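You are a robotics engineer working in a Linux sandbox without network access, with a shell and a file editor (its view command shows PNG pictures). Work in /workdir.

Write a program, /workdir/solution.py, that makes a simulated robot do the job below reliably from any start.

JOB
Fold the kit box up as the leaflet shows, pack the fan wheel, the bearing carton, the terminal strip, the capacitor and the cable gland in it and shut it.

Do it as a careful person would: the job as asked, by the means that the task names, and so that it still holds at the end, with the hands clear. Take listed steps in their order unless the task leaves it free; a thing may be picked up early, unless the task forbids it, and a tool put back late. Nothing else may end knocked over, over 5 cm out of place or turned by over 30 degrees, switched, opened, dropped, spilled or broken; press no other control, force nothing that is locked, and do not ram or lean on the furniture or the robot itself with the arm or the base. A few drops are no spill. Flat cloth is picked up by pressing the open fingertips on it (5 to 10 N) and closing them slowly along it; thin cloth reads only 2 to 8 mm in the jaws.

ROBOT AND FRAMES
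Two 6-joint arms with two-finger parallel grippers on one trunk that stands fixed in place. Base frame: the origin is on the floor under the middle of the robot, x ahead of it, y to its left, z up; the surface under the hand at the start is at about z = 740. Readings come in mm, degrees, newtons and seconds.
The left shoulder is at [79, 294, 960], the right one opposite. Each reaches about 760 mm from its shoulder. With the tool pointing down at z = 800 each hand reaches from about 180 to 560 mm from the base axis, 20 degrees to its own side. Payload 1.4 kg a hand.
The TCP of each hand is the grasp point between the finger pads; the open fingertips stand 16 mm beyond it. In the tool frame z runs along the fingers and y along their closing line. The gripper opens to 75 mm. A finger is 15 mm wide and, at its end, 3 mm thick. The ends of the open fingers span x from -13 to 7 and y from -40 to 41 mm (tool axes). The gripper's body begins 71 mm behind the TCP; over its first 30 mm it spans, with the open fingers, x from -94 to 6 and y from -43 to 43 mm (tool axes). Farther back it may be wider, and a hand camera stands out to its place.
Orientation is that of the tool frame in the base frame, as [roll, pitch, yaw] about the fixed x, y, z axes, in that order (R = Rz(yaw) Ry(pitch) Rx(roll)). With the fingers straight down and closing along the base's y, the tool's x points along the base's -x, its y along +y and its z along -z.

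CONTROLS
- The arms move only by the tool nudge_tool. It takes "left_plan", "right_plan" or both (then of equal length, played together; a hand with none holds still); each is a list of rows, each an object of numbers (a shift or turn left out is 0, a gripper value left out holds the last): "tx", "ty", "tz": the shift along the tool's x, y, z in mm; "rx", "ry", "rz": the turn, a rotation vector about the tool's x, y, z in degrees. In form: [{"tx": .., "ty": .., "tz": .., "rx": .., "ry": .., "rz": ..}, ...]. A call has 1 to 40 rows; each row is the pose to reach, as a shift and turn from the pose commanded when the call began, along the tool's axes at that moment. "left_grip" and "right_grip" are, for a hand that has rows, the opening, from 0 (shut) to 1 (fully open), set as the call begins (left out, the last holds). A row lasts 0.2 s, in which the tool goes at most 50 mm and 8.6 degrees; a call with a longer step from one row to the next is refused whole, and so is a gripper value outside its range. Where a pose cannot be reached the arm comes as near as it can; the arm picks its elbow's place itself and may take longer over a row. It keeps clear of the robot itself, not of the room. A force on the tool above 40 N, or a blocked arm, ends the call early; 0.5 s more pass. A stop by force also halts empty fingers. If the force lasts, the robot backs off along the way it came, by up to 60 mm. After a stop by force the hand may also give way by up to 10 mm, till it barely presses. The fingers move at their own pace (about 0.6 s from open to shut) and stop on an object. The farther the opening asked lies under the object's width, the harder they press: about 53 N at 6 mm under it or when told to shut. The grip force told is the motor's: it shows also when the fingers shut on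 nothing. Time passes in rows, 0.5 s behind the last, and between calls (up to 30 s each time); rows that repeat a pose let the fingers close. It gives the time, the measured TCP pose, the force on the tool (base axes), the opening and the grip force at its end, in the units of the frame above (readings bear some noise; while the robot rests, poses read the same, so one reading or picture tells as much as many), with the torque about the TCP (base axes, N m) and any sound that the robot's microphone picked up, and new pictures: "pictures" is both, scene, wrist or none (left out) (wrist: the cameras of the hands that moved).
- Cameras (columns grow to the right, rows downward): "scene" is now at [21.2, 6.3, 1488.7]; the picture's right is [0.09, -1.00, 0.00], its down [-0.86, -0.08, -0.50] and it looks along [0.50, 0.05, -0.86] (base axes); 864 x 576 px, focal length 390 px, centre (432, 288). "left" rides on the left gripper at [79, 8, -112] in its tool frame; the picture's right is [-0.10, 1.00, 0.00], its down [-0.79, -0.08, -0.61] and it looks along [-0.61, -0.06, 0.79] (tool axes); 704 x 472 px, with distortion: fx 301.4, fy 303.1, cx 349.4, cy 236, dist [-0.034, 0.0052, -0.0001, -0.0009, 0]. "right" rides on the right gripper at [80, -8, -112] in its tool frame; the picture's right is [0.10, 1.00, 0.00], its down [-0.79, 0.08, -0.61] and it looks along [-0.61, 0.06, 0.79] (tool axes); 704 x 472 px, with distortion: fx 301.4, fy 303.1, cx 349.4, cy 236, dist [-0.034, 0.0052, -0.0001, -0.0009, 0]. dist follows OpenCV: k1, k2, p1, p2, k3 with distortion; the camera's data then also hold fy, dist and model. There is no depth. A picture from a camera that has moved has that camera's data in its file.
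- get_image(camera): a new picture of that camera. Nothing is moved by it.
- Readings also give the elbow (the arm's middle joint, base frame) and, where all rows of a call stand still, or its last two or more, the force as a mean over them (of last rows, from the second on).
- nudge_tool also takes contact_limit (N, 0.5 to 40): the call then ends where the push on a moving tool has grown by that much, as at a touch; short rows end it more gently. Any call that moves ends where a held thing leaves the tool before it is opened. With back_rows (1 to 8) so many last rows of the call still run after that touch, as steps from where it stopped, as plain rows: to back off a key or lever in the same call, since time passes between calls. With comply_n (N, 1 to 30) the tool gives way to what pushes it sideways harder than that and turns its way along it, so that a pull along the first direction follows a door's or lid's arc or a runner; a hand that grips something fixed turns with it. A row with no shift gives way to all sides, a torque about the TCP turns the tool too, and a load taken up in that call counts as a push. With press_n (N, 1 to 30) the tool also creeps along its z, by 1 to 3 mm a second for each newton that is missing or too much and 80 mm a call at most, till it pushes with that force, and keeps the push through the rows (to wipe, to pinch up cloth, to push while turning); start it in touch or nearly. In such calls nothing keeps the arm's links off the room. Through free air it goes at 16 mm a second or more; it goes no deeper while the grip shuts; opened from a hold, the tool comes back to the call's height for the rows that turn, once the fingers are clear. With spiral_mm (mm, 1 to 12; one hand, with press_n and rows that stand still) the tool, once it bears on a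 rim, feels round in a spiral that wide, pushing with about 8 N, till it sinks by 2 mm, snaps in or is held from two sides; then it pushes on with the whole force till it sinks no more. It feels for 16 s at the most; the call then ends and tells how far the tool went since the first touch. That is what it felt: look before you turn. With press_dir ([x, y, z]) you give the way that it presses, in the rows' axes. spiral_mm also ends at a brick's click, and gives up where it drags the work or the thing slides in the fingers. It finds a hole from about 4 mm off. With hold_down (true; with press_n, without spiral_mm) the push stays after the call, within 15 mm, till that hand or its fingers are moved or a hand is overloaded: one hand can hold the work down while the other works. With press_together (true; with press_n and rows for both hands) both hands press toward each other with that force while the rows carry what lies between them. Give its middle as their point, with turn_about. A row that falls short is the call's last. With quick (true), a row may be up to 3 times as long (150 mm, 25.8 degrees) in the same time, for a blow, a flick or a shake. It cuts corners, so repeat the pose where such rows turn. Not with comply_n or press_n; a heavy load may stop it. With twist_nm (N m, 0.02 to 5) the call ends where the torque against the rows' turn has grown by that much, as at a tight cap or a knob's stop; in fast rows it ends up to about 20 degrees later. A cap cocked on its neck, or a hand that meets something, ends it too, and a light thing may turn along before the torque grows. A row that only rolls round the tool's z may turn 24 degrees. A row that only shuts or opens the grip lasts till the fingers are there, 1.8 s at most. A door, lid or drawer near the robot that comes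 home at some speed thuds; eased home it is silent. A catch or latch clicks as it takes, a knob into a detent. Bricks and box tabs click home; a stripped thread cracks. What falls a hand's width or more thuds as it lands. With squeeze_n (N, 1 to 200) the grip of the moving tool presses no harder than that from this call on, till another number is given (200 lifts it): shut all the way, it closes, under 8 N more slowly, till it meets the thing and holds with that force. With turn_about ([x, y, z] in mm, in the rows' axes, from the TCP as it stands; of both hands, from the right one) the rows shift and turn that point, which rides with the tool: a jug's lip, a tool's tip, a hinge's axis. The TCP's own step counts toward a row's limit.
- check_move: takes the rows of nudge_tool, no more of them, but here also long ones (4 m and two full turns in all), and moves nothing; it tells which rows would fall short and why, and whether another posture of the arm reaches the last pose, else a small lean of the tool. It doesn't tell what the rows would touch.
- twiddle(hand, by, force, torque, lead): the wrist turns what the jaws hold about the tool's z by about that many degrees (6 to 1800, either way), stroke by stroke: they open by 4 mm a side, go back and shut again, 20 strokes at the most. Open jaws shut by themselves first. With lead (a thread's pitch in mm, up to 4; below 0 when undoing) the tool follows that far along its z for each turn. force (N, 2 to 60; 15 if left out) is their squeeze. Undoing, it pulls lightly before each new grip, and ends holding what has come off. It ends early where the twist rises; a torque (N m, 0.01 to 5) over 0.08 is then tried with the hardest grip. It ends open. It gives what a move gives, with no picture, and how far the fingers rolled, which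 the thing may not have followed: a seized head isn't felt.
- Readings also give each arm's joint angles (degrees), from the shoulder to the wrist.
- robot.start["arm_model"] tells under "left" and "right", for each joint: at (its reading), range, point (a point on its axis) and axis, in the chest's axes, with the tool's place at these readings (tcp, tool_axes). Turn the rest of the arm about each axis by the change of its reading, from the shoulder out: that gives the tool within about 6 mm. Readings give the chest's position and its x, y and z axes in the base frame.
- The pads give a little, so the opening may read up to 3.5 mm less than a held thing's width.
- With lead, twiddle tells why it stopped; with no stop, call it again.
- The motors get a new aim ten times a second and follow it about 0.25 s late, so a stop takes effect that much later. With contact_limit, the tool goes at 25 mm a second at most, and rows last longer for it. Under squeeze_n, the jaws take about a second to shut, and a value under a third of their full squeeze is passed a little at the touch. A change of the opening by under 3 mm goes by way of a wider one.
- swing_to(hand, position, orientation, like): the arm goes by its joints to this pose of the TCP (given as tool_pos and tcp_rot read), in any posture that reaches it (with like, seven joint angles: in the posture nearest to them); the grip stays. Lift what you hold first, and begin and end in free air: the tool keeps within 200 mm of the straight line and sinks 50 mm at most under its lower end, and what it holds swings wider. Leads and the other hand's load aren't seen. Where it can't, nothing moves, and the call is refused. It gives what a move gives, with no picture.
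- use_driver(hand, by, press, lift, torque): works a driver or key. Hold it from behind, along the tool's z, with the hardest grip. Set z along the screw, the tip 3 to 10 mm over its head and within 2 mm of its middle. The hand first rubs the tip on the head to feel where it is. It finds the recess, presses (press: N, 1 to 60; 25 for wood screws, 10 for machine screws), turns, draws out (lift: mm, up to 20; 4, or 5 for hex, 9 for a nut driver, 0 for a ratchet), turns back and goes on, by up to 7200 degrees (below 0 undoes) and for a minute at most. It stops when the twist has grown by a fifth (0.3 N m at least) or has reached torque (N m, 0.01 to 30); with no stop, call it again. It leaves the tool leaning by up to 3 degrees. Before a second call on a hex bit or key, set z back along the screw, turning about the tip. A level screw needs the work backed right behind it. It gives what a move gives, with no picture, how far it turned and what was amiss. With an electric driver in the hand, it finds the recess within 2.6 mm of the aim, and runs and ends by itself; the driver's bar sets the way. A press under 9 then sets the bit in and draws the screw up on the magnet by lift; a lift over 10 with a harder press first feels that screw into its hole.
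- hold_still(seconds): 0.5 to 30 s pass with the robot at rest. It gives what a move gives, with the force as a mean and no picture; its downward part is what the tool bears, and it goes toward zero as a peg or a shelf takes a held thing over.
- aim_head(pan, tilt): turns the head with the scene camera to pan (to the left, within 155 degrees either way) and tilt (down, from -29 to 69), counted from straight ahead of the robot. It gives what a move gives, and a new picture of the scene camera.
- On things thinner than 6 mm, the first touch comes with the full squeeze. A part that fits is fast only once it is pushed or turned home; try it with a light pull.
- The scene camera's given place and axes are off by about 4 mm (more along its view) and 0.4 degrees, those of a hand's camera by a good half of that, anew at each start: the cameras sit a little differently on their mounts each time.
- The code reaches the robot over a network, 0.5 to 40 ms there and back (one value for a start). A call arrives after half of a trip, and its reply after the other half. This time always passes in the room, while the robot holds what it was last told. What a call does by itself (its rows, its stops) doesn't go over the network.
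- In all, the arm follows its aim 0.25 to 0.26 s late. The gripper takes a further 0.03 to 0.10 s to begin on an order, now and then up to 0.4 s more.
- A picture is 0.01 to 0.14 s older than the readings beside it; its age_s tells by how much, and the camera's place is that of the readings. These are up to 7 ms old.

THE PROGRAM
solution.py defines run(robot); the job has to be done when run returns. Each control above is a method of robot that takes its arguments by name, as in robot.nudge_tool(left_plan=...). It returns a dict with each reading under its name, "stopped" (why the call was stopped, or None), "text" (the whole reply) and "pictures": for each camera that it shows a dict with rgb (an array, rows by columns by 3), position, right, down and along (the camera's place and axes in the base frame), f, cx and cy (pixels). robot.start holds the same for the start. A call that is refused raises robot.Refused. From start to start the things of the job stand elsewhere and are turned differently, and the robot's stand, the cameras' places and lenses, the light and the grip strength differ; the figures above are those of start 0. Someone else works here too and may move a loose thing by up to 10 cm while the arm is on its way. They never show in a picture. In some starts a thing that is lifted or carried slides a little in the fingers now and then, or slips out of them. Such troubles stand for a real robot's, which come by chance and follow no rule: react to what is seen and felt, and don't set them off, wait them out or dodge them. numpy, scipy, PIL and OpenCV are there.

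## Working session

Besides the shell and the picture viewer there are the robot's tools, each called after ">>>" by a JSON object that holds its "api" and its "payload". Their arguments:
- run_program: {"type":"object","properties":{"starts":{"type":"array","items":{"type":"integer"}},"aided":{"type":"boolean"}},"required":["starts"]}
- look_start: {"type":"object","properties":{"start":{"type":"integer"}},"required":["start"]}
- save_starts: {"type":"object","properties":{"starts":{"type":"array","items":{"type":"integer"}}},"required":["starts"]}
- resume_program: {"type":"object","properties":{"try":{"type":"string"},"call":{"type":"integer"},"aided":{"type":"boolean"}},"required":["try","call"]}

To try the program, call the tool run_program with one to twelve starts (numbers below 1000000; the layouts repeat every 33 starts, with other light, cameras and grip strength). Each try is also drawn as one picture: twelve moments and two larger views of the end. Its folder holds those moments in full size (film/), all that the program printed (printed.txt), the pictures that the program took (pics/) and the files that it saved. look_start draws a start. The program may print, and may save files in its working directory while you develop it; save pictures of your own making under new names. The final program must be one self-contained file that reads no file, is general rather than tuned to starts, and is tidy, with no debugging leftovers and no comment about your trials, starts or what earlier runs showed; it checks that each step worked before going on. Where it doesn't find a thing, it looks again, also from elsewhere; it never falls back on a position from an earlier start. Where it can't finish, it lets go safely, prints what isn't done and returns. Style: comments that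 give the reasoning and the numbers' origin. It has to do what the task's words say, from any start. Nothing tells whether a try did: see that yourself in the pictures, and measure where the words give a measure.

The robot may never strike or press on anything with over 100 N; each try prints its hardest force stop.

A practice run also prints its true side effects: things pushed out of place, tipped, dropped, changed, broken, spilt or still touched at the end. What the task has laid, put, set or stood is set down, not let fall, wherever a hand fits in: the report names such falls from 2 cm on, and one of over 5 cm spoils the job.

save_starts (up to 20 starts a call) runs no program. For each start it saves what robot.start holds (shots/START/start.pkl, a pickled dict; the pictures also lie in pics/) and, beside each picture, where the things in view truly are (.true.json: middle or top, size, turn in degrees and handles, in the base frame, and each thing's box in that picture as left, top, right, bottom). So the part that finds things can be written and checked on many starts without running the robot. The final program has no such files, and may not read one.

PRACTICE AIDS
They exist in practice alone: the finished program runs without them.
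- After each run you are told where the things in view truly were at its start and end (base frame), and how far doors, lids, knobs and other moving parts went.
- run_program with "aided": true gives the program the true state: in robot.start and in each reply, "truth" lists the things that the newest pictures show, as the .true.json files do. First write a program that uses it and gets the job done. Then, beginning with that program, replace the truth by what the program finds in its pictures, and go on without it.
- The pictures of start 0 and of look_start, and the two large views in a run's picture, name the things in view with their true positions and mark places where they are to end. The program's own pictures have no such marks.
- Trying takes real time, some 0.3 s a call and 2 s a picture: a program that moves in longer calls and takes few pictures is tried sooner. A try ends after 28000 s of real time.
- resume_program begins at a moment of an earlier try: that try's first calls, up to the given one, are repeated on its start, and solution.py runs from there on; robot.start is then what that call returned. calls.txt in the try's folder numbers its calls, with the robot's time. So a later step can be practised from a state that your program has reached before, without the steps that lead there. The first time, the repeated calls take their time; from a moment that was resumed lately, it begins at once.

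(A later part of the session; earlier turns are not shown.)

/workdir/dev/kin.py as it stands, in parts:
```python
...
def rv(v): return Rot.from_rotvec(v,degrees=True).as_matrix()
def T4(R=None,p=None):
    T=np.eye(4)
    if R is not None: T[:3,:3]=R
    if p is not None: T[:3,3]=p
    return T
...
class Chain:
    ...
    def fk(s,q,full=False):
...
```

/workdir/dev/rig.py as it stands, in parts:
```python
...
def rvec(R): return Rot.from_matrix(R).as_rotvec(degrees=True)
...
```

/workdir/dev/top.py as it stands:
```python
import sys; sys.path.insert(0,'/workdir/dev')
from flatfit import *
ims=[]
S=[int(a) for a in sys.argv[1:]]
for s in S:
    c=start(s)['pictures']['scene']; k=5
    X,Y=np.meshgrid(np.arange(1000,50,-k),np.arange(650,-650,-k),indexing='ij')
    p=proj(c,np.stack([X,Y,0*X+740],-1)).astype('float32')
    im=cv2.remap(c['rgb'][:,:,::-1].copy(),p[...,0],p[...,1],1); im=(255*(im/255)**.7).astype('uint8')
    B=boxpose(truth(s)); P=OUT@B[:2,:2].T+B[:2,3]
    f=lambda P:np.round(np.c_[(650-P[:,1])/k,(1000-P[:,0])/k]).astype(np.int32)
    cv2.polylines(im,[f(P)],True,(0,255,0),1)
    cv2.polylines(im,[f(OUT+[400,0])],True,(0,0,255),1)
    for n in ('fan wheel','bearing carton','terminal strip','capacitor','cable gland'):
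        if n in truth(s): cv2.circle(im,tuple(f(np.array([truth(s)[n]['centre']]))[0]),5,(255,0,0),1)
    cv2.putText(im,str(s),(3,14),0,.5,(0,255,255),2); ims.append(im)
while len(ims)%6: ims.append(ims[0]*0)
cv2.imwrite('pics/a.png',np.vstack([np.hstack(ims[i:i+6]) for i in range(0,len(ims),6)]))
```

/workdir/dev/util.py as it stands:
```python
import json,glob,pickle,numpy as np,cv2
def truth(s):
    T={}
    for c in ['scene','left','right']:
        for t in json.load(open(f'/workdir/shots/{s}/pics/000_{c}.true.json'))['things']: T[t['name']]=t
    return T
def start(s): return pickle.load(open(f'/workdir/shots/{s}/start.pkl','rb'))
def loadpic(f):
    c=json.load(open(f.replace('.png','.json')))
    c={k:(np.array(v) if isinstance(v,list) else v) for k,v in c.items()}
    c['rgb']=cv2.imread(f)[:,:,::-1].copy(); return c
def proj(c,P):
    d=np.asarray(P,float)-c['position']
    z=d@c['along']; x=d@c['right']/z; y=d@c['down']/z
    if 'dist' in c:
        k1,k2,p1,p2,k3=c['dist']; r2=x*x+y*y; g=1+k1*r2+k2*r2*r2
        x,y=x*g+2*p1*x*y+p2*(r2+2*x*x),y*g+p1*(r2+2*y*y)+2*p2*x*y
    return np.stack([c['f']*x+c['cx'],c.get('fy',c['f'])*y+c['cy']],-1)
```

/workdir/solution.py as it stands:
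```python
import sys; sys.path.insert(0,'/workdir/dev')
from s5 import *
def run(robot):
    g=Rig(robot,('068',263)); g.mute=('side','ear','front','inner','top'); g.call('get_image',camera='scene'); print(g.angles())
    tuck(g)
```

>>> {"api": "resume_program", "payload": {"try": "068_start2", "call": 263, "aided": true}}

```text
start 2: the program ran to its end; ended at 529 s after 14 calls; force stops 0; side effects: none; picture: runs/071_start2/film.png
truly, at the start (base frame, mm): kit box middle [417.0, -13.0, 741.0], turned -98.0 degrees; fan wheel middle [566.0, -423.0, 749.0], turned -169.0 degrees; kit box inside top [418.0, -13.0, 743.0], turned -98.0 degrees; bearing carton middle [265.0, 294.0, 748.0], turned 178.0 degrees; terminal strip middle [558.0, 206.0, 751.0], turned -131.0 degrees; capacitor middle [339.0, 214.0, 749.0], turned 88.0 degrees; cable gland middle [454.0, -399.0, 751.0], turned 80.0 degrees; kit box right front ear middle [307.0, -133.0, 741.0], turned to -0.0 degrees (shut 90.0, open 0.0); kit box left front ear middle [344.0, 132.0, 741.0], turned to -0.0 degrees (shut 90.0, open 0.0); kit box right side middle [398.0, -146.0, 741.0], turned to 0.0 degrees (shut 90.0, open 0.0); kit box front wall middle [328.0, -1.0, 741.0], turned to -0.0 degrees (shut 90.0, open 0.0); kit box wall top middle [303.0, 3.0, 741.0], turned to -0.0 degrees (shut 90.0, open 0.0); kit box inner wall middle [277.0, 6.0, 741.0], turned to -0.0 degrees (shut 90.0, open 0.0); kit box left side middle [435.0, 120.0, 741.0], turned to 0.0 degrees (shut 90.0, open 0.0); kit box right back ear middle [486.0, -158.0, 741.0], turned to 0.0 degrees (shut 90.0, open 0.0); kit box left back ear middle [523.0, 108.0, 741.0], turned to 0.0 degrees (shut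 90.0, open 0.0)
truly, at the end (base frame, mm): kit box middle [380.0, 20.0, 741.0], turned 4.0 degrees; fan wheel middle [566.0, -423.0, 749.0], turned -169.0 degrees; kit box inside top [380.0, 22.0, 743.0], turned 4.0 degrees; bearing carton middle [265.0, 294.0, 748.0], turned 178.0 degrees; terminal strip middle [558.0, 206.0, 751.0], turned -131.0 degrees; capacitor middle [339.0, 214.0, 749.0], turned 88.0 degrees; cable gland middle [454.0, -399.0, 751.0], turned 80.0 degrees
truly, parts that move: kit box right front ear turns from 90 (shut) to 0 (open) degrees: -0 at the start, -0 to -0 on the way, -0 at the end; kit box left front ear turns from 90 (shut) to 0 (open) degrees: -0 at the start, -0 to -0 on the way, -0 at the end; kit box right side turns from 90 (shut) to 0 (open) degrees: 0 at the start, 0 to 89.8 on the way, 89.8 at the end; kit box front wall turns from 90 (shut) to 0 (open) degrees: -0 at the start, -0 to 89.4 on the way, 89.4 at the end; kit box wall top turns from 90 (shut) to 0 (open) degrees: -0 at the start, -0 to 81.5 on the way, 81.5 at the end; kit box inner wall turns from 90 (shut) to 0 (open) degrees: -0 at the start, -0 to 97.6 on the way, 97.5 at the end; kit box left side turns from 90 (shut) to 0 (open) degrees: 0 at the start, 0 to 89.8 on the way, 89.8 at the end; kit box right back ear turns from 90 (shut) to 0 (open) degrees: 0 at the start, 0 to 92.2 on the way, 89.4 at the end
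box(379,27,95) bw=91 l=58 lf=61 llw=86 rlw=86
265 free A rho -15 G 0.0 S 43 out [ 36.9 114.8] F [0.7 0.7] box(379,24,95) bw=90 l=56 lf=61 llw=86 rlw=86
265 free B rho -40 G 59.8 S 1 in [-46.7  72.5] out [-0.9 34.1] F [-0.3 -2.5] 
266 meet A rho -6 G 50.7 S 0 in [-54.5  80.4] out [-4.1 75.4] F [ 0.8 -0.5] box(378,25,95) bw=90 l=70 lf=62 llw=87 rlw=87
266 meet B rho -40 G 59.8 S 0 in [-47.4  74.4] out [-1.7 35.8] F [-0.7 -0.4] 
267 push A rho -7 G 50.8 S 2 in [-73.6  80.2] out [-23.1  74. ] F [-6.1 -1.6] box(379,24,94) bw=90 l=69 lf=105 llw=87 rlw=87
267 push B rho -41 G 60.2 S 3 in [-50.2  76.1] out [-4.7 36.7] F [-5.1  0.6] 
268 in A rho -14 G 50.8 S 2 in [-70.6  64.4] out [-21.2  52.5] F [-5.4 -3.5] box(379,24,94) bw=90 l=79 lf=107 llw=87 rlw=87
268 in B rho -41 G 60.2 S 3 in [-50.1  75.9] out [-4.5 36.5] F [-7.2  0.8] 
269 out A rho -4 G 52.3 S 12 in [-69.   57.4] out [-16.8  54.1] F [-6.  -9.3] box(379,24,94) bw=89 l=84 lf=96 llw=87 rlw=87
269 out B rho -41 G 60.2 S 3 in [-49.9  75.9] out [-4.3 36.5] F [-5.9  0.3] 
270 over A rho -12 G 50.6 S 0 in [-19.8  67.9] out [29.8 57.8] F [-0.3 -1. ] box(380,20,94) bw=86 l=85 lf=91 llw=87 rlw=87
270 over B rho -40 G 59.5 S 0 in [-46.2  74.8] out [-0.8 36.4] F [0.1 0.9] 
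271 down A rho -12 G 50.3 S 0 in [-20.5  42.1] out [28.7 31.9] F [ -4.4 -11.1] box(380,20,94) bw=87 l=96 lf=84 llw=88 rlw=88
271 down B rho -42 G 59.6 S 1 in [-51.1  78.2] out [-6.5 38.7] F [-4.6  0.6] 
273 off A rho -12 G 50.6 S 0 in [-18.8 111.9] out [ 30.7 101.4] F [0.1 0.9] box(380,20,94) bw=87 l=96 lf=84 llw=88 rlw=88
273 off B rho -40 G 59.5 S 0 in [-20.6  95.4] out [25.3 57.5] F [0.2 1.2] 
277 end box(380,20,94)
```

```bash
cd /workdir; python3 dev/top.py $(seq 0 17); cp pics/a.png pics/b.png; python3 dev/top.py $(seq 18 32)
```

```text
(no output)
```

View /workdir/pics/b.png

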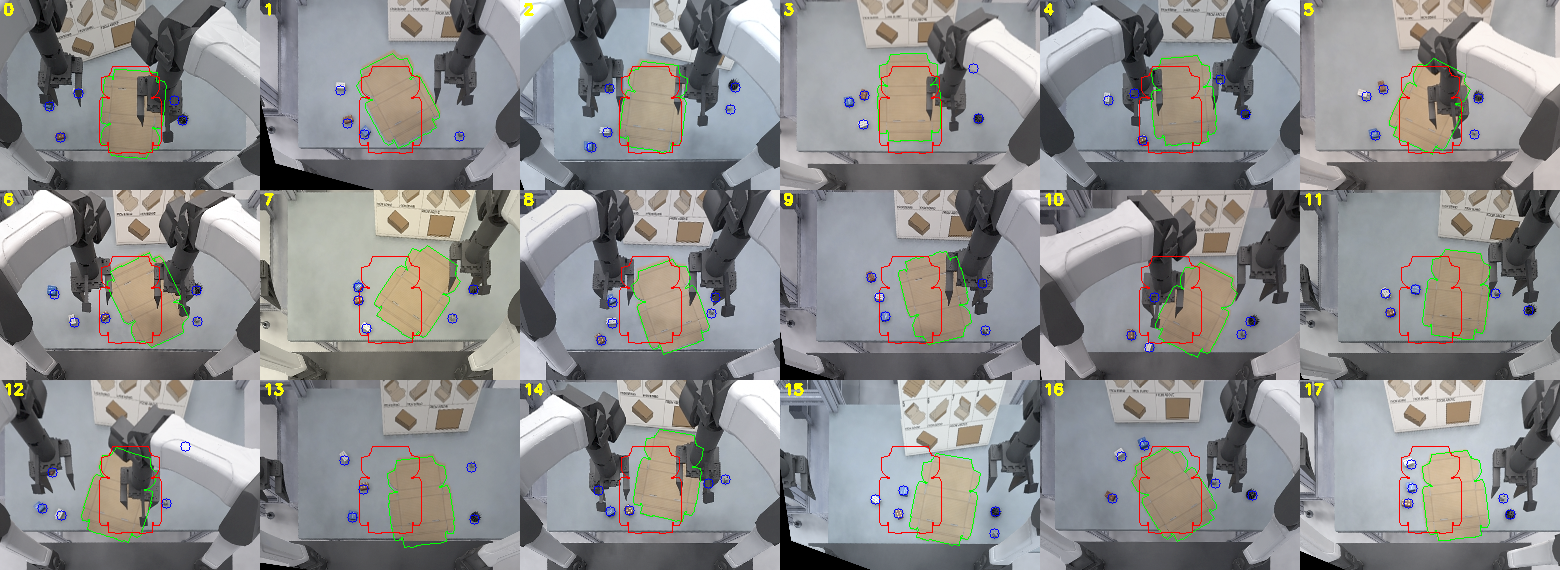

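View /workdir/pics/a.png

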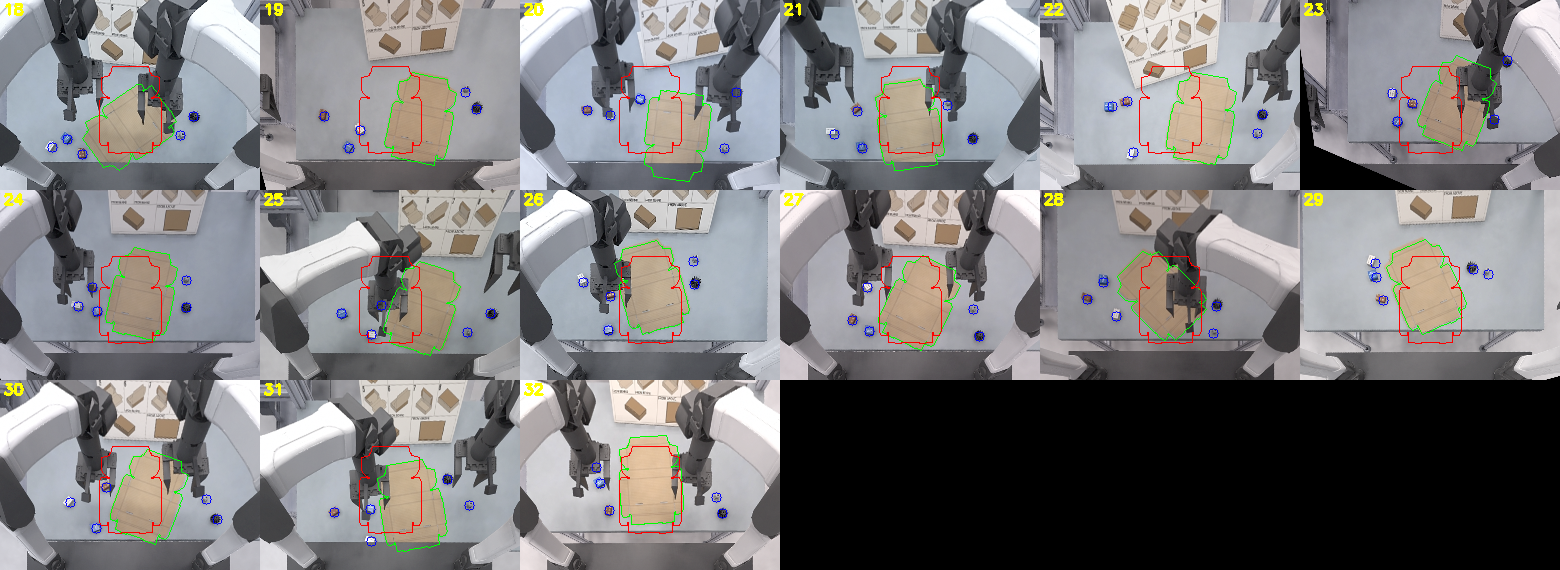

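```bash
cd /workdir; cat > /tmp/c1.py <<'E'
import sys; sys.path.insert(0,'/workdir/dev')
from rig import *
from scipy.optimize import least_squares
np.set_printoptions(precision=1,suppress=True,linewidth=200)
for s in (3,24):
  m,out=pickle.load(open(f'/workdir/dev/cal{s}.pkl','rb'))
  for h in H:
    C=Chain(m[h],np.array([0,0,960.])); D=[o for o in out if o[0]==h and o[4].sum()>60 and o[6][:3].max()<1.5]
    E=np.array([np.r_[(o[3]-o[2])[:3,3],rvec(o[3][:3,:3]@o[2][:3,:3].T)] for o in D])
    K=np.array([np.r_[(C.fk(o[1])-o[2])[:3,3],rvec(C.fk(o[1])[:3,:3]@o[2][:3,:3].T)] for o in D])
    print(s,h,len(D),'err mean',E.mean(0),'sd',E.std(0),'| fk-read',K.mean(0),K.std(0))
    if s==3:
      for o,e in zip(D,E): print('    ',o[1].round(),o[2][:3,3].round(),e)
E
python3 /tmp/c1.py; cat runs/006_start3/solution.py | head -40
```

```text
3 left 13 err mean [-1.   0.4  0.1  0.   0.5 -3.4] sd [1.3 0.8 0.8 0.8 1.  0.2] | fk-read [ 0.   0.  -0.1  0.   0.  -0. ] [0.2 0.2 0.2 0.  0.  0. ]
     [ 29.  31.  99.  37.  86. -82.] [451. 119. 835.] [-0.2  0.1  0.3  0.2 -0.3 -3.7]
     [29. 63. 56. 74. 83.  8.] [404.  82. 791.] [ 1.1 -0.3  0.2 -1.5 -0.1 -3.1]
     [ 38.  57.  64.  53. 121.  14.] [473.  70. 806.] [-1.3  0.5 -0.6  1.3  2.  -3.1]
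     [ 30.  35. 103.  32.  93. -17.] [400. 131. 791.] [-1.3  0.  -1.5 -0.3 -0.2 -3.6]
     [17. 73. 21. 88. 78.  2.] [494. 126. 842.] [-0.2  0.7  1.5 -1.  -0.7 -3.3]
     [ 35.  30. 104.  52. 103. -30.] [346. 169. 837.] [-0.2 -0.2  0.3 -0.5  1.2 -3.2]
     [ 39.  35. 100.  41. 107.  40.] [362.  83. 804.] [-0.8  1.6 -0.2  0.4  1.2 -3.4]
     [ 43.  36.  99.  37. 103.  25.] [354.  54. 797.] [-0.7  1.  -0.2  0.7  0.9 -3.6]
     [40. 53. 56. 76. 96. 55.] [387.   4. 857.] [-1.5 -0.6  0.4 -0.3  0.8 -3.6]
     [ 26.  27. 116.  14.  96.  34.] [414. 116. 802.] [-4.5 -0.4  0.3  1.2 -0.1 -3.7]
     [ 41.  40.  84.  59. 112.  59.] [373.  65. 832.] [-1.8  0.3 -0.4  0.3  1.5 -3.4]
     [ 42.  44.  82.  61. 109.  52.] [358.  60. 822.] [ 0.4  1.2 -0.6 -0.2  1.4 -3.2]
     [16. 55. 66. 47. 73. 25.] [510. 106. 803.] [-2.4  2.   1.3 -0.2 -1.3 -3.2]
3 right 16 err mean [-1.  -2.8 -2.1  0.3  0.  -0.5] sd [1.6 1.  0.7 0.4 0.2 0.3] | fk-read [ 0.  0.  0. -0.  0. -0.] [0.2 0.2 0.3 0.  0.  0. ]
     [ 16.  30. 109.  21.  72. -20.] [ 430. -154.  804.] [-2.7 -1.8 -1.4  0.7 -0.1 -0.3]
     [ 34.  28. 109.  28. 103.  -4.] [ 393. -124.  815.] [-1.1 -2.7 -2.7  0.8  0.1 -0.2]
     [ 52.  44.  74.  67. 102. -65.] [370. -24. 859.] [ 1.1 -0.6 -2.4 -0.4 -0.2 -0.5]
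     [ 34.  47.  76.  47. 110. -84.] [ 517. -112.  842.] [ 0.2 -4.7 -1.6  0.3 -0.  -0.7]
     [ 41.  46.  70.  54.  80. -67.] [429.   4. 844.] [ 1.7 -2.  -2.5 -0.6  0.3 -0.1]
     [ 40.  54.  51.  71.  93. -45.] [445. -24. 868.] [-0.1 -2.8 -3.4  0.2  0.1 -0.6]
     [ 35.   9. 128.  21.  88. -57.] [ 359. -130.  850.] [-1.2 -3.4 -1.3  0.2  0.1 -0.3]
     [38. 58. 50. 72. 76. 19.] [385.  25. 850.] [ 0.4 -3.2 -2.8  0.2 -0.  -0.9]
     [ 30.  13. 121.  18.  80. -15.] [372. -95. 861.] [-1.8 -2.5 -1.6  0.3  0.3 -0.2]
     [ 31.  31. 101.  43.  80.  -9.] [352. -96. 824.] [-0.7 -3.7 -1.8  0.4 -0.1 -0.8]
     [28. 43. 73. 60. 99. -4.] [ 443. -133.  857.] [-2.5 -1.7 -2.6  0.8 -0.1 -0.8]
     [ 52.  47.  78.  54. 106.  -9.] [352. -12. 817.] [-0.3 -2.5 -3.4  0.1  0.2 -0.9]
     [ 22.  48.  63.  63.  79. -85.] [ 517. -125.  861.] [ 0.5 -4.7 -1.4  0.1  0.  -0.7]
     [30. 47. 81. 38. 99. 30.] [462. -70. 794.] [-4.  -3.  -1.9  0.6 -0.  -0.6]
     [19. 39. 91. 42. 79. 19.] [ 428. -124.  815.] [-3.7 -2.4 -0.9  0.6 -0.2 -0.8]
     [ 31.  44.  83.  26.  85. -50.] [514. -51. 818.] [-1.2 -3.  -1.9  0.2  0.3 -0.2]
24 left 14 err mean [-2.   0.3  1.3 -0.1 -1.  -0.9] sd [1.9 1.7 1.8 0.3 0.4 0.2] | fk-read [ 0.1 -0.2  0.1 -0.  -0.   0. ] [0.2 0.3 0.2 0.1 0.  0. ]
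24 right 16 err mean [-7.1  4.8  4.   0.6 -3.7 -2.3] sd [1.4 3.2 2.7 0.7 0.7 0.3] | fk-read [-0.1 -0.  -0.1 -0.   0.  -0. ] [0.2 0.2 0.3 0.  0.1 0. ]
import numpy as np, pickle
from scipy.spatial.transform import Rotation as Rot
def rpy(R): return Rot.from_matrix(R).as_euler('xyz',degrees=True).tolist()
def rv(v): return Rot.from_rotvec(v,degrees=True).as_matrix()
D=np.diag([-1.,1,-1])
def run(robot):
    log=[]
    rng=np.random.default_rng(1)
    b=[t for t in robot.start['truth'] if t['name']=='kit box'][0]['centre']
    robot.swing_to(hand='left',position=[300,480,980],orientation=[180,0,180])
    robot.swing_to(hand='right',position=[300,-480,980],orientation=[180,0,180])
    r=robot.aim_head(pan=0,tilt=60); log.append(('scene',None,r))
    for h,s in (('right',-1),('left',1)):
        for i in range(18):
            for k in range(20):
                p=[b[0]+rng.uniform(-130,60),b[1]+s*rng.uniform(-20,170),rng.uniform(790,880)]
                R=rv([rng.uniform(-25,25),rng.uniform(-25,15),0])@rv([0,0,-s*rng.uniform(-20,120)])@D
                try:
                    r=robot.swing_to(hand=h,position=p,orientation=rpy(R)); break
                except robot.Refused as e: pass
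            r=robot.nudge_tool(**{h+'_plan':[{}],h+'_grip':1.0 if i%3 else 0.0},pictures='wrist')
            log.append((h,(p,R),r))
        robot.swing_to(hand=h,position=[300,s*480,980],orientation=[180,0,180])
    pickle.dump((robot.start,log),open('log.pkl','wb'))
```

```bash
cd /workdir; cat > /tmp/c2.py <<'E'
import sys; sys.path.insert(0,'/workdir/dev')
from rig import *
from scipy.optimize import least_squares
np.set_printoptions(precision=2,suppress=True,linewidth=200)
def grav(C,q):
    T,P,A=C.fk(q,True); pts=[(P[1]+P[2])/2,(P[2]+P[3])/2,(T@[-10,0,-110,1])[:3]]; ms=[1,1,1]; first=[2,3,6]
    tau=np.zeros(6)
    for p,m,k in zip(pts,ms,first): tau[:k]+=np.cross(A[:k],p-P[:k])[:,2]*-9.81*m/1000
    return tau
for s in (3,24):
  m,out=pickle.load(open(f'/workdir/dev/cal{s}.pkl','rb'))
  for h in H:
    C=Chain(m[h],np.array([0,0,960.])); D=[o for o in out if o[0]==h and o[4].sum()>60 and o[6][:3].max()<1.5]
    G=[grav(C,o[1]) for o in D]
    for name in ('joint','joint+tool','joint+tool+flex','tool','base+tool'):
        def res(x,full=False):
            r=[]
            for o,g in zip(D,G):
                T=T4(rv(x[21:24]),x[18:21])@C.fk(o[1]+x[:6]+x[12:18]*g)@T4(rv(x[9:12]),x[6:9])
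                r.append(np.r_[(o[3]-T)[:3,3],rvec(o[3][:3,:3]@T[:3,:3].T)])
            r=np.array(r)
            if full: return r
            sd=np.r_[[3 if 'joint' in name else 1e-3]*6,[3 if 'tool' in name else 1e-3]*6,[1 if 'flex' in name else 1e-4]*6,[5 if 'base' in name else 1e-3]*6]
            return np.r_[(r*[1,1,1,4,4,4]).ravel(),x/sd]
        x=least_squares(res,np.zeros(24)).x
        print(s,h,name,'rms',res(x,True).std(0),'\n      ',x[:6],x[6:12],x[12:18] if 'flex' in name else '')
E
python3 /tmp/c2.py
```

```text
3 left joint rms [1.38 1.22 0.84 0.22 0.21 0.18] 
       [ 0.05 -0.22  0.38 -0.23 -0.61 -3.5 ] [ 0. -0. -0. -0. -0.  0.] 
3 left joint+tool rms [1.14 0.77 0.63 0.19 0.18 0.17] 
       [-0.19 -0.02  0.36 -0.33 -0.65 -1.67] [ 0.23 -0.54 -1.63 -0.02 -0.11  2.09] 
3 left joint+tool+flex rms [0.99 0.82 0.61 0.17 0.17 0.17] 
       [-0.19 -0.09  0.23 -0.13 -0.66 -1.69] [ 0.58 -0.49 -0.91 -0.05 -0.06  2.06] [-0.    0.    0.01  0.51  0.1  -0.63]
3 left tool rms [1.25 0.99 0.7  0.3  0.31 0.18] 
       [ 0.  0.  0.  0. -0. -0.] [ 1.    0.34 -0.43  0.47  0.06  3.58] 
3 left base+tool rms [1.08 0.97 0.94 0.21 0.22 0.2 ] 
       [ 0.  0.  0.  0. -0. -0.] [ 0.38  0.75 -1.55  0.23 -0.04  3.97] 
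3 right joint rms [1.28 1.04 0.72 0.36 0.16 0.24] 
       [-0.37 -0.37  1.14 -0.86 -0.26  0.21] [ 0. -0. -0. -0.  0.  0.] 
3 right joint+tool rms [0.84 1.07 0.76 0.26 0.13 0.22] 
       [-0.17 -0.19  1.09 -1.15  0.02  0.13] [ 1.5  -0.18 -1.15 -0.4   0.06  0.28] 
3 right joint+tool+flex rms [0.78 1.06 0.72 0.25 0.13 0.22] 
       [-0.16 -0.72  0.96 -1.24  0.03  0.12] [ 1.62 -0.27 -0.65 -0.43  0.15  0.32] [ 0.    0.05  0.08 -0.07  0.18 -0.51]
3 right tool rms [1.29 1.27 1.1  0.28 0.16 0.22] 
       [-0.  0.  0.  0.  0.  0.] [ 3.12 -0.46  1.45 -0.27 -0.11  0.57] 
3 right base+tool rms [0.79 0.95 0.93 0.23 0.15 0.21] 
       [-0.  0. -0. -0. -0. -0.] [ 1.49 -0.65 -0.9  -0.51 -0.02  0.22] 
24 left joint rms [2.13 1.98 1.63 0.28 0.33 0.21] 
       [ 0.34 -1.22  1.83 -1.42  0.43 -0.67] [ 0.  0. -0. -0. -0. -0.] 
24 left joint+tool rms [1.56 1.63 1.62 0.27 0.3  0.22] 
       [ 0.25 -0.49  1.33 -1.56  0.15 -0.73] [ 1.71  0.95 -3.61 -0.33 -0.21 -0.  ] 
24 left joint+tool+flex rms [1.48 1.64 1.63 0.25 0.27 0.22] 
       [ 0.28 -1.13  1.06 -1.28  0.16 -0.75] [ 2.25  1.03 -2.03 -0.36 -0.04 -0.05] [-0.    0.05  0.07  0.73  0.4  -0.5 ]
24 left tool rms [1.46 1.7  1.84 0.39 0.48 0.2 ] 
       [ 0. -0. -0. -0. -0. -0.] [ 1.78  0.27 -1.81 -0.36 -0.8   0.88] 
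24 left base+tool rms [0.94 1.22 1.54 0.17 0.33 0.19] 
       [-0. -0. -0. -0. -0. -0.] [ 0.62  2.23 -6.41 -0.17 -0.12  1.16] 
24 right joint rms [2.91 3.14 3.82 0.31 0.38 0.17] 
       [ 1.52 -3.08  4.05 -3.81  1.83  3.76] [ 0.  0. -0.  0. -0. -0.] 
24 right joint+tool rms [2.24 3.04 2.43 0.44 0.33 0.18] 
       [ 1.33 -1.25  2.93 -4.13  1.72  2.63] [ 3.71  2.13 -8.29  0.28 -0.49  0.99] 
24 right joint+tool+flex rms [1.82 2.78 1.84 0.41 0.25 0.17] 
       [ 1.74 -4.75  3.26 -4.24  2.42  2.52] [ 3.41  1.36 -3.3  -0.4  -0.02  1.48] [-0.    0.3   0.2   0.2   1.4  -0.01]
24 right tool rms [1.73 3.11 3.22 1.45 0.56 0.58] 
       [ 0. -0. -0. -0.  0.  0.] [-0.18  6.77 -5.7   2.43 -1.94  2.6 ] 
24 right base+tool rms [1.55 1.74 3.64 0.59 0.29 0.27] 
       [-0. -0. -0. -0.  0.  0.] [-0.23  1.97 -7.63  0.81 -0.82  2.72] 
```

```bash
cd /workdir; cat > /tmp/c3.py <<'E'
exec(open('/tmp/c2.py').read().split('for s in (3,24)')[0])
np.set_printoptions(precision=1,suppress=True,linewidth=200)
m,out=pickle.load(open(f'/workdir/dev/cal24.pkl','rb'))
for h in ('right','left'):
    C=Chain(m[h],np.array([0,0,960.])); D=[o for o in out if o[0]==h]
    for o in D:
        d=np.linalg.inv(o[2])@o[3]
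        print(o[1].round(),o[2][:3,3].round(),'world',(o[3]-o[2])[:3,3],'tool',d[:3,3],rvec(d[:3,:3]),o[4].sum(),np.median(abs(o[5][o[4]])).round(2),o[6][:3].max().round(1))
E
python3 /tmp/c3.py
```

```text
[  9.  23. 120.  20.  70. -28.] [ 400. -208.  804.] world [-8.  -0.1  4.7] tool [ 3.9  6.  -6. ] [ 2.8 -2.1  1.4] 271 0.34 0.5
[ 29.  18. 124.  22. 101. -10.] [ 365. -179.  816.] world [-8.   5.2  3.6] tool [ 2.1  7.7 -6.3] [ 1.8 -3.3  3.2] 263 0.36 0.6
[ 50.  31.  97.  57. 102. -67.] [340. -79. 858.] world [-6.6  7.4  7.1] tool [-7.9  2.5 -9. ] [3.4 1.2 2.8] 141 0.27 1.5
[ 30.  36.  97.  36. 109. -88.] [ 485. -167.  840.] world [-8.3  0.8  9.9] tool [ -0.8   4.8 -12. ] [3.1 1.4 3.4] 251 0.34 0.5
[ 38.  33.  92.  46.  80. -70.] [399. -52. 844.] world [-5.7  2.   6. ] tool [-4.9  4.3 -5.4] [3.3 1.  1.7] 145 0.23 1.6
[ 48.  36. 100.  61. 104. -49.] [ 310. -128.  832.] world [-6.8  6.   0.2] tool [-6.5  5.8 -2.3] [ 4.2 -1.   3.4] 133 0.24 1.2
[ 38.  38.  79.  58.  92. -48.] [415. -78. 867.] world [-7.1  4.7  5. ] tool [-4.2  7.  -5.5] [ 3.4 -0.8  2.4] 182 0.24 1.0
[ 28.  -2. 140.  20.  86. -63.] [ 330. -185.  852.] world [-7.1 -0.9  8. ] tool [-1.4  4.3 -9.7] [ 3.5 -0.2  1.8] 273 0.19 0.5
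[ 35.  34.  88.  56.  70. -11.] [339. -46. 868.] world [-4.2  1.9  3.7] tool [ 1.2  5.3 -2.2] [ 2.4 -2.1  1.3] 130 0.11 2.0
[35. 42. 78. 60. 76. 15.] [354. -31. 849.] world [-4.7  5.2  1.6] tool [2.7 6.6 0.1] [ 1.1 -3.5  1.9] 203 0.29 0.8
[ 24.   2. 132.  18.  77. -21.] [ 344. -150.  862.] world [-7.   0.8  6.6] tool [ 0.3  6.  -7.6] [ 2.5 -2.3  1.6] 275 0.21 0.5
[ 18.  57.  52.  80. 100.   9.] [ 460. -196.  853.] world [-5.4  7.8  0.9] tool [ 4.1  8.3 -2.1] [ 1.1 -3.9  3. ] 176 0.27 1.0
[ 42.  63.  50.  73. 118.   5.] [432. -62. 825.] world [-9.5 10.7  1.1] tool [ 0.9 12.1 -7.6] [ 1.6 -3.   3.9] 148 0.11 1.3
[ 26.  22. 116.  39.  79. -14.] [ 322. -149.  823.] world [-6.2  3.4  2.2] tool [ 2.3  6.9 -1.4] [ 2.6 -2.9  1.8] 216 0.43 0.7
[22. 50. 59. 71. 98. 14.] [ 466. -148.  865.] world [-5.8  7.3  2.5] tool [ 4.6  7.6 -3.8] [ 0.7 -3.7  2.6] 156 0.19 1.2
[ 40.  68.  44.  70. 116. -47.] [491. -74. 814.] world [-10.4   7.8   4.5] tool [-4.8  8.8 -9.4] [ 3.4 -0.7  3.5] 141 0.23 0.7
[35. 63. 46. 75. 92. -9.] [434. -53. 822.] world [-6.3  5.5  2. ] tool [ 0.9  8.3 -2.2] [ 2.1 -3.   2.5] 182 0.33 0.7
[23. 32. 92. 51. 99. -9.] [ 413. -188.  853.] world [-6.4  5.1  4.7] tool [ 2.5  6.8 -6. ] [ 2.1 -2.8  2.8] 167 0.23 0.6
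[54. 36. 94. 34. 95. -7.] [322. -32. 816.] world [-1.7  0.3  1.8] tool [ 0.6 -1.1 -2.1] [-0.7 -0.5  1.4] 218 0.19 0.5
[ 36.  66.  33.  87. 101. -72.] [485.  79. 859.] world [-0.9 -2.1  1.7] tool [-1.9 -0.3 -2.2] [-1.4 -0.   0.5] 206 0.3 0.8
[36. 46. 82. 39. 99. 36.] [433.  28. 794.] world [-5.4  2.4  2.6] tool [ 4.4  2.4 -4. ] [ 0.1 -1.   0.9] 162 0.27 0.8
[ 35.  49.  73.  62. 103.  35.] [398.  79. 817.] world [-3.3 -1.8  3.2] tool [ 3.  -1.  -3.7] [ 0.1 -0.8  0.9] 114 0.22 0.9
[ 58.  51.  75.  63. 107. -56.] [338.   4. 812.] world [-2.3 -3.  -1.5] tool [-4.  -0.7  0.1] [-2.   0.8  0.4] 84 0.38 1.5
[ 38.  32.  97.  37.  89. -73.] [426.  64. 839.] world [-0.   1.1  4.6] tool [ 0.6  0.6 -4.6] [-1.1  0.2  1.1] 245 0.22 0.4
[ 30.  26. 101.  50.  84.  -3.] [340. 118. 857.] world [-0.9  0.8  2.2] tool [ 1.1 -0.  -2.3] [-0.4 -1.1  1.2] 239 0.33 0.9
[36. 64. 54. 74. 82. 15.] [376.  28. 792.] world [ 1.4  1.8 -0.4] tool [-0.7  2.2  0. ] [-0.1 -1.4  0.8] 177 0.46 0.5
[ 45.  63.  53.  62. 121.  22.] [442.  17. 803.] world [-5.3  0.8  0.9] tool [ 4.8 -0.4 -2.6] [-0.2 -0.8  0.5] 173 0.24 0.9
[ 39.  36. 101.  34.  94.  -8.] [369.  75. 791.] world [-1.   1.3  0.9] tool [ 1.5  0.3 -1.1] [-0.4 -1.3  0.9] 240 0.49 0.6
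[ 49.  48.  68.  64.  81. -16.] [326. -27. 840.] world [1.8 1.3 1. ] tool [ 0.3  2.  -1.4] [-0.9 -0.4  1.1] 124 0.1 1.9
[24. 66. 35. 80. 78.  9.] [468.  74. 846.] world [-2.1  3.7  1.7] tool [ 3.1  2.6 -2.1] [-0.2 -1.4  0.9] 184 0.23 1.0
[ 45.  32. 100.  55. 102. -20.] [315. 114. 836.] world [-0.3 -1.9 -3.4] tool [-2.2 -1.6  2.8] [-1.3 -1.1  0.2] 218 0.31 1.2
[ 65.  38.  88.  49. 108. -49.] [307. -36. 852.] world [-3.1 -3.8  0.8] tool [-4.4 -0.9 -2. ] [-0.9  0.3  1.2] 172 0.29 1.6
[ 48.  39.  93.  47. 108.  49.] [332.  27. 804.] world [-2.8  0.5  1.3] tool [ 2.4  0.9 -1.8] [ 0.4 -0.9  0.9] 220 0.22 0.7
[ 61.  44.  84.  49.  97. -53.] [311. -36. 808.] world [ 0.9 -3.   2.9] tool [-2.2  2.4 -2.9] [-0.6  1.3  1.3] 105 0.18 3.2
[ 51.  41.  92.  43. 104.  33.] [324.  -0. 796.] world [-3.4 -0.   1.7] tool [ 2.8 -0.7 -2.4] [-0.1 -0.4  1.1] 142 0.28 0.7
[47. 60. 43. 82. 96. 62.] [356. -50. 858.] world [-2.5 -2.4  0.2] tool [ 3.  -1.7 -0.5] [ 0.3 -1.   1. ] 213 0.35 0.8
```

```bash
cd /workdir; ls runs/054*/p*.pkl runs/058*/p*.pkl | tr '\n' ' '; grep -l "upright" runs/*/printed.txt | tail -3; python3 - <<'E'
import sys; sys.path.insert(0,'dev')
from util import *
print([ (truth(s)['kit box']['centre'][2]) for s in range(33)])
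for n in ('fan wheel','bearing carton','terminal strip','capacitor','cable gland'):
    print(n,{tuple(truth(s)[n]['size']) for s in range(33) if n in truth(s)},{truth(s)[n]['centre'][2] for s in range(33) if n in truth(s)})
print(truth(3)['cable gland'],truth(3)['capacitor'],[k for k in truth(3)])
c=[start(s)['pictures']['scene'] for s in range(33)]; print([round(x['f']) for x in c]); print(np.std([x['position'] for x in c],0))
E
```

```text
runs/054_start2/p103_scene.pkl runs/054_start2/p110_scene.pkl runs/054_start2/p118_scene.pkl runs/054_start2/p124_scene.pkl runs/054_start2/p125_scene.pkl runs/054_start2/p126_scene.pkl runs/054_start2/p127_scene.pkl runs/054_start2/p128_right.pkl runs/054_start2/p128_scene.pkl runs/054_start2/p129_scene.pkl runs/054_start2/p130_scene.pkl runs/054_start2/p133_scene.pkl runs/058_start2/p137_scene.pkl runs/058_start2/p139_scene.pkl runs/058_start2/p140_scene.pkl runs/058_start2/p142_scene.pkl runs/058_start2/p150_scene.pkl runs/058_start2/p157_scene.pkl runs/058_start2/p165_scene.pkl runs/047_start2/printed.txt
runs/048_start2/printed.txt
runs/049_start2/printed.txt
[741.0, 741.0, 741.0, 741.0, 741.0, 741.0, 741.0, 741.0, 741.0, 741.0, 741.0, 741.0, 741.0, 741.0, 741.0, 741.0, 741.0, 741.0, 741.0, 741.0, 741.0, 741.0, 741.0, 741.0, 741.0, 741.0, 741.0, 741.0, 741.0, 741.0, 741.0, 741.0, 741.0]
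fan wheel {(50.0, 50.0, 18.0)} {749.0}
bearing carton {(40.0, 40.0, 17.0)} {748.0}
terminal strip {(46.0, 30.0, 22.0)} {751.0}
capacitor {(51.0, 28.0, 18.0)} {749.0}
cable gland {(27.0, 27.0, 23.0)} {751.0}
{'name': 'cable gland', 'centre': [660.0, -314.0, 751.0], 'size': [27.0, 27.0, 23.0], 'yaw': -69.0, 'tilt': 0, 'foot_top_z': [740.0, 763.0]} {'name': 'capacitor', 'centre': [379.0, 235.0, 749.0], 'size': [51.0, 28.0, 18.0], 'yaw': 110.0, 'tilt': 0, 'foot_top_z': [740.0, 758.0], 'box': [596, 175, 648, 210]} ['kit box', 'fan wheel', 'kit box inside', 'bearing carton', 'terminal strip', 'capacitor', 'cable gland', 'kit box right front ear', 'kit box inner wall', 'kit box wall top', 'kit box front wall', 'kit box right side', 'kit box right back ear', 'kit box left front ear', 'kit box back wall', 'kit box left side']
[390, 443, 442, 347, 353, 329, 349, 360, 368, 409, 427, 409, 347, 372, 379, 414, 361, 374, 341, 434, 367, 360, 407, 403, 432, 349, 407, 341, 336, 391, 352, 418, 363]
[ 4.34267271 10.39132399  4.22597243]
```

```bash
cd /workdir; python3 - <<'E'
import pickle,cv2,numpy as np,glob
fs=['runs/054_start2/p118_scene.pkl','runs/058_start2/p165_scene.pkl','runs/066_start2/p226_scene.pkl','runs/068_start2/p254_scene.pkl']
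ims=[]
for f in fs:
    im=pickle.load(open(f,'rb'))['rgb'][150:390,310:550,::-1]; ims.append(cv2.resize(im,None,fx=2.7,fy=2.7,interpolation=cv2.INTER_CUBIC))
cv2.imwrite('pics/a.png',np.vstack([np.hstack(ims[:2]),np.hstack(ims[2:])]))
E
```

```text
(no output)
```

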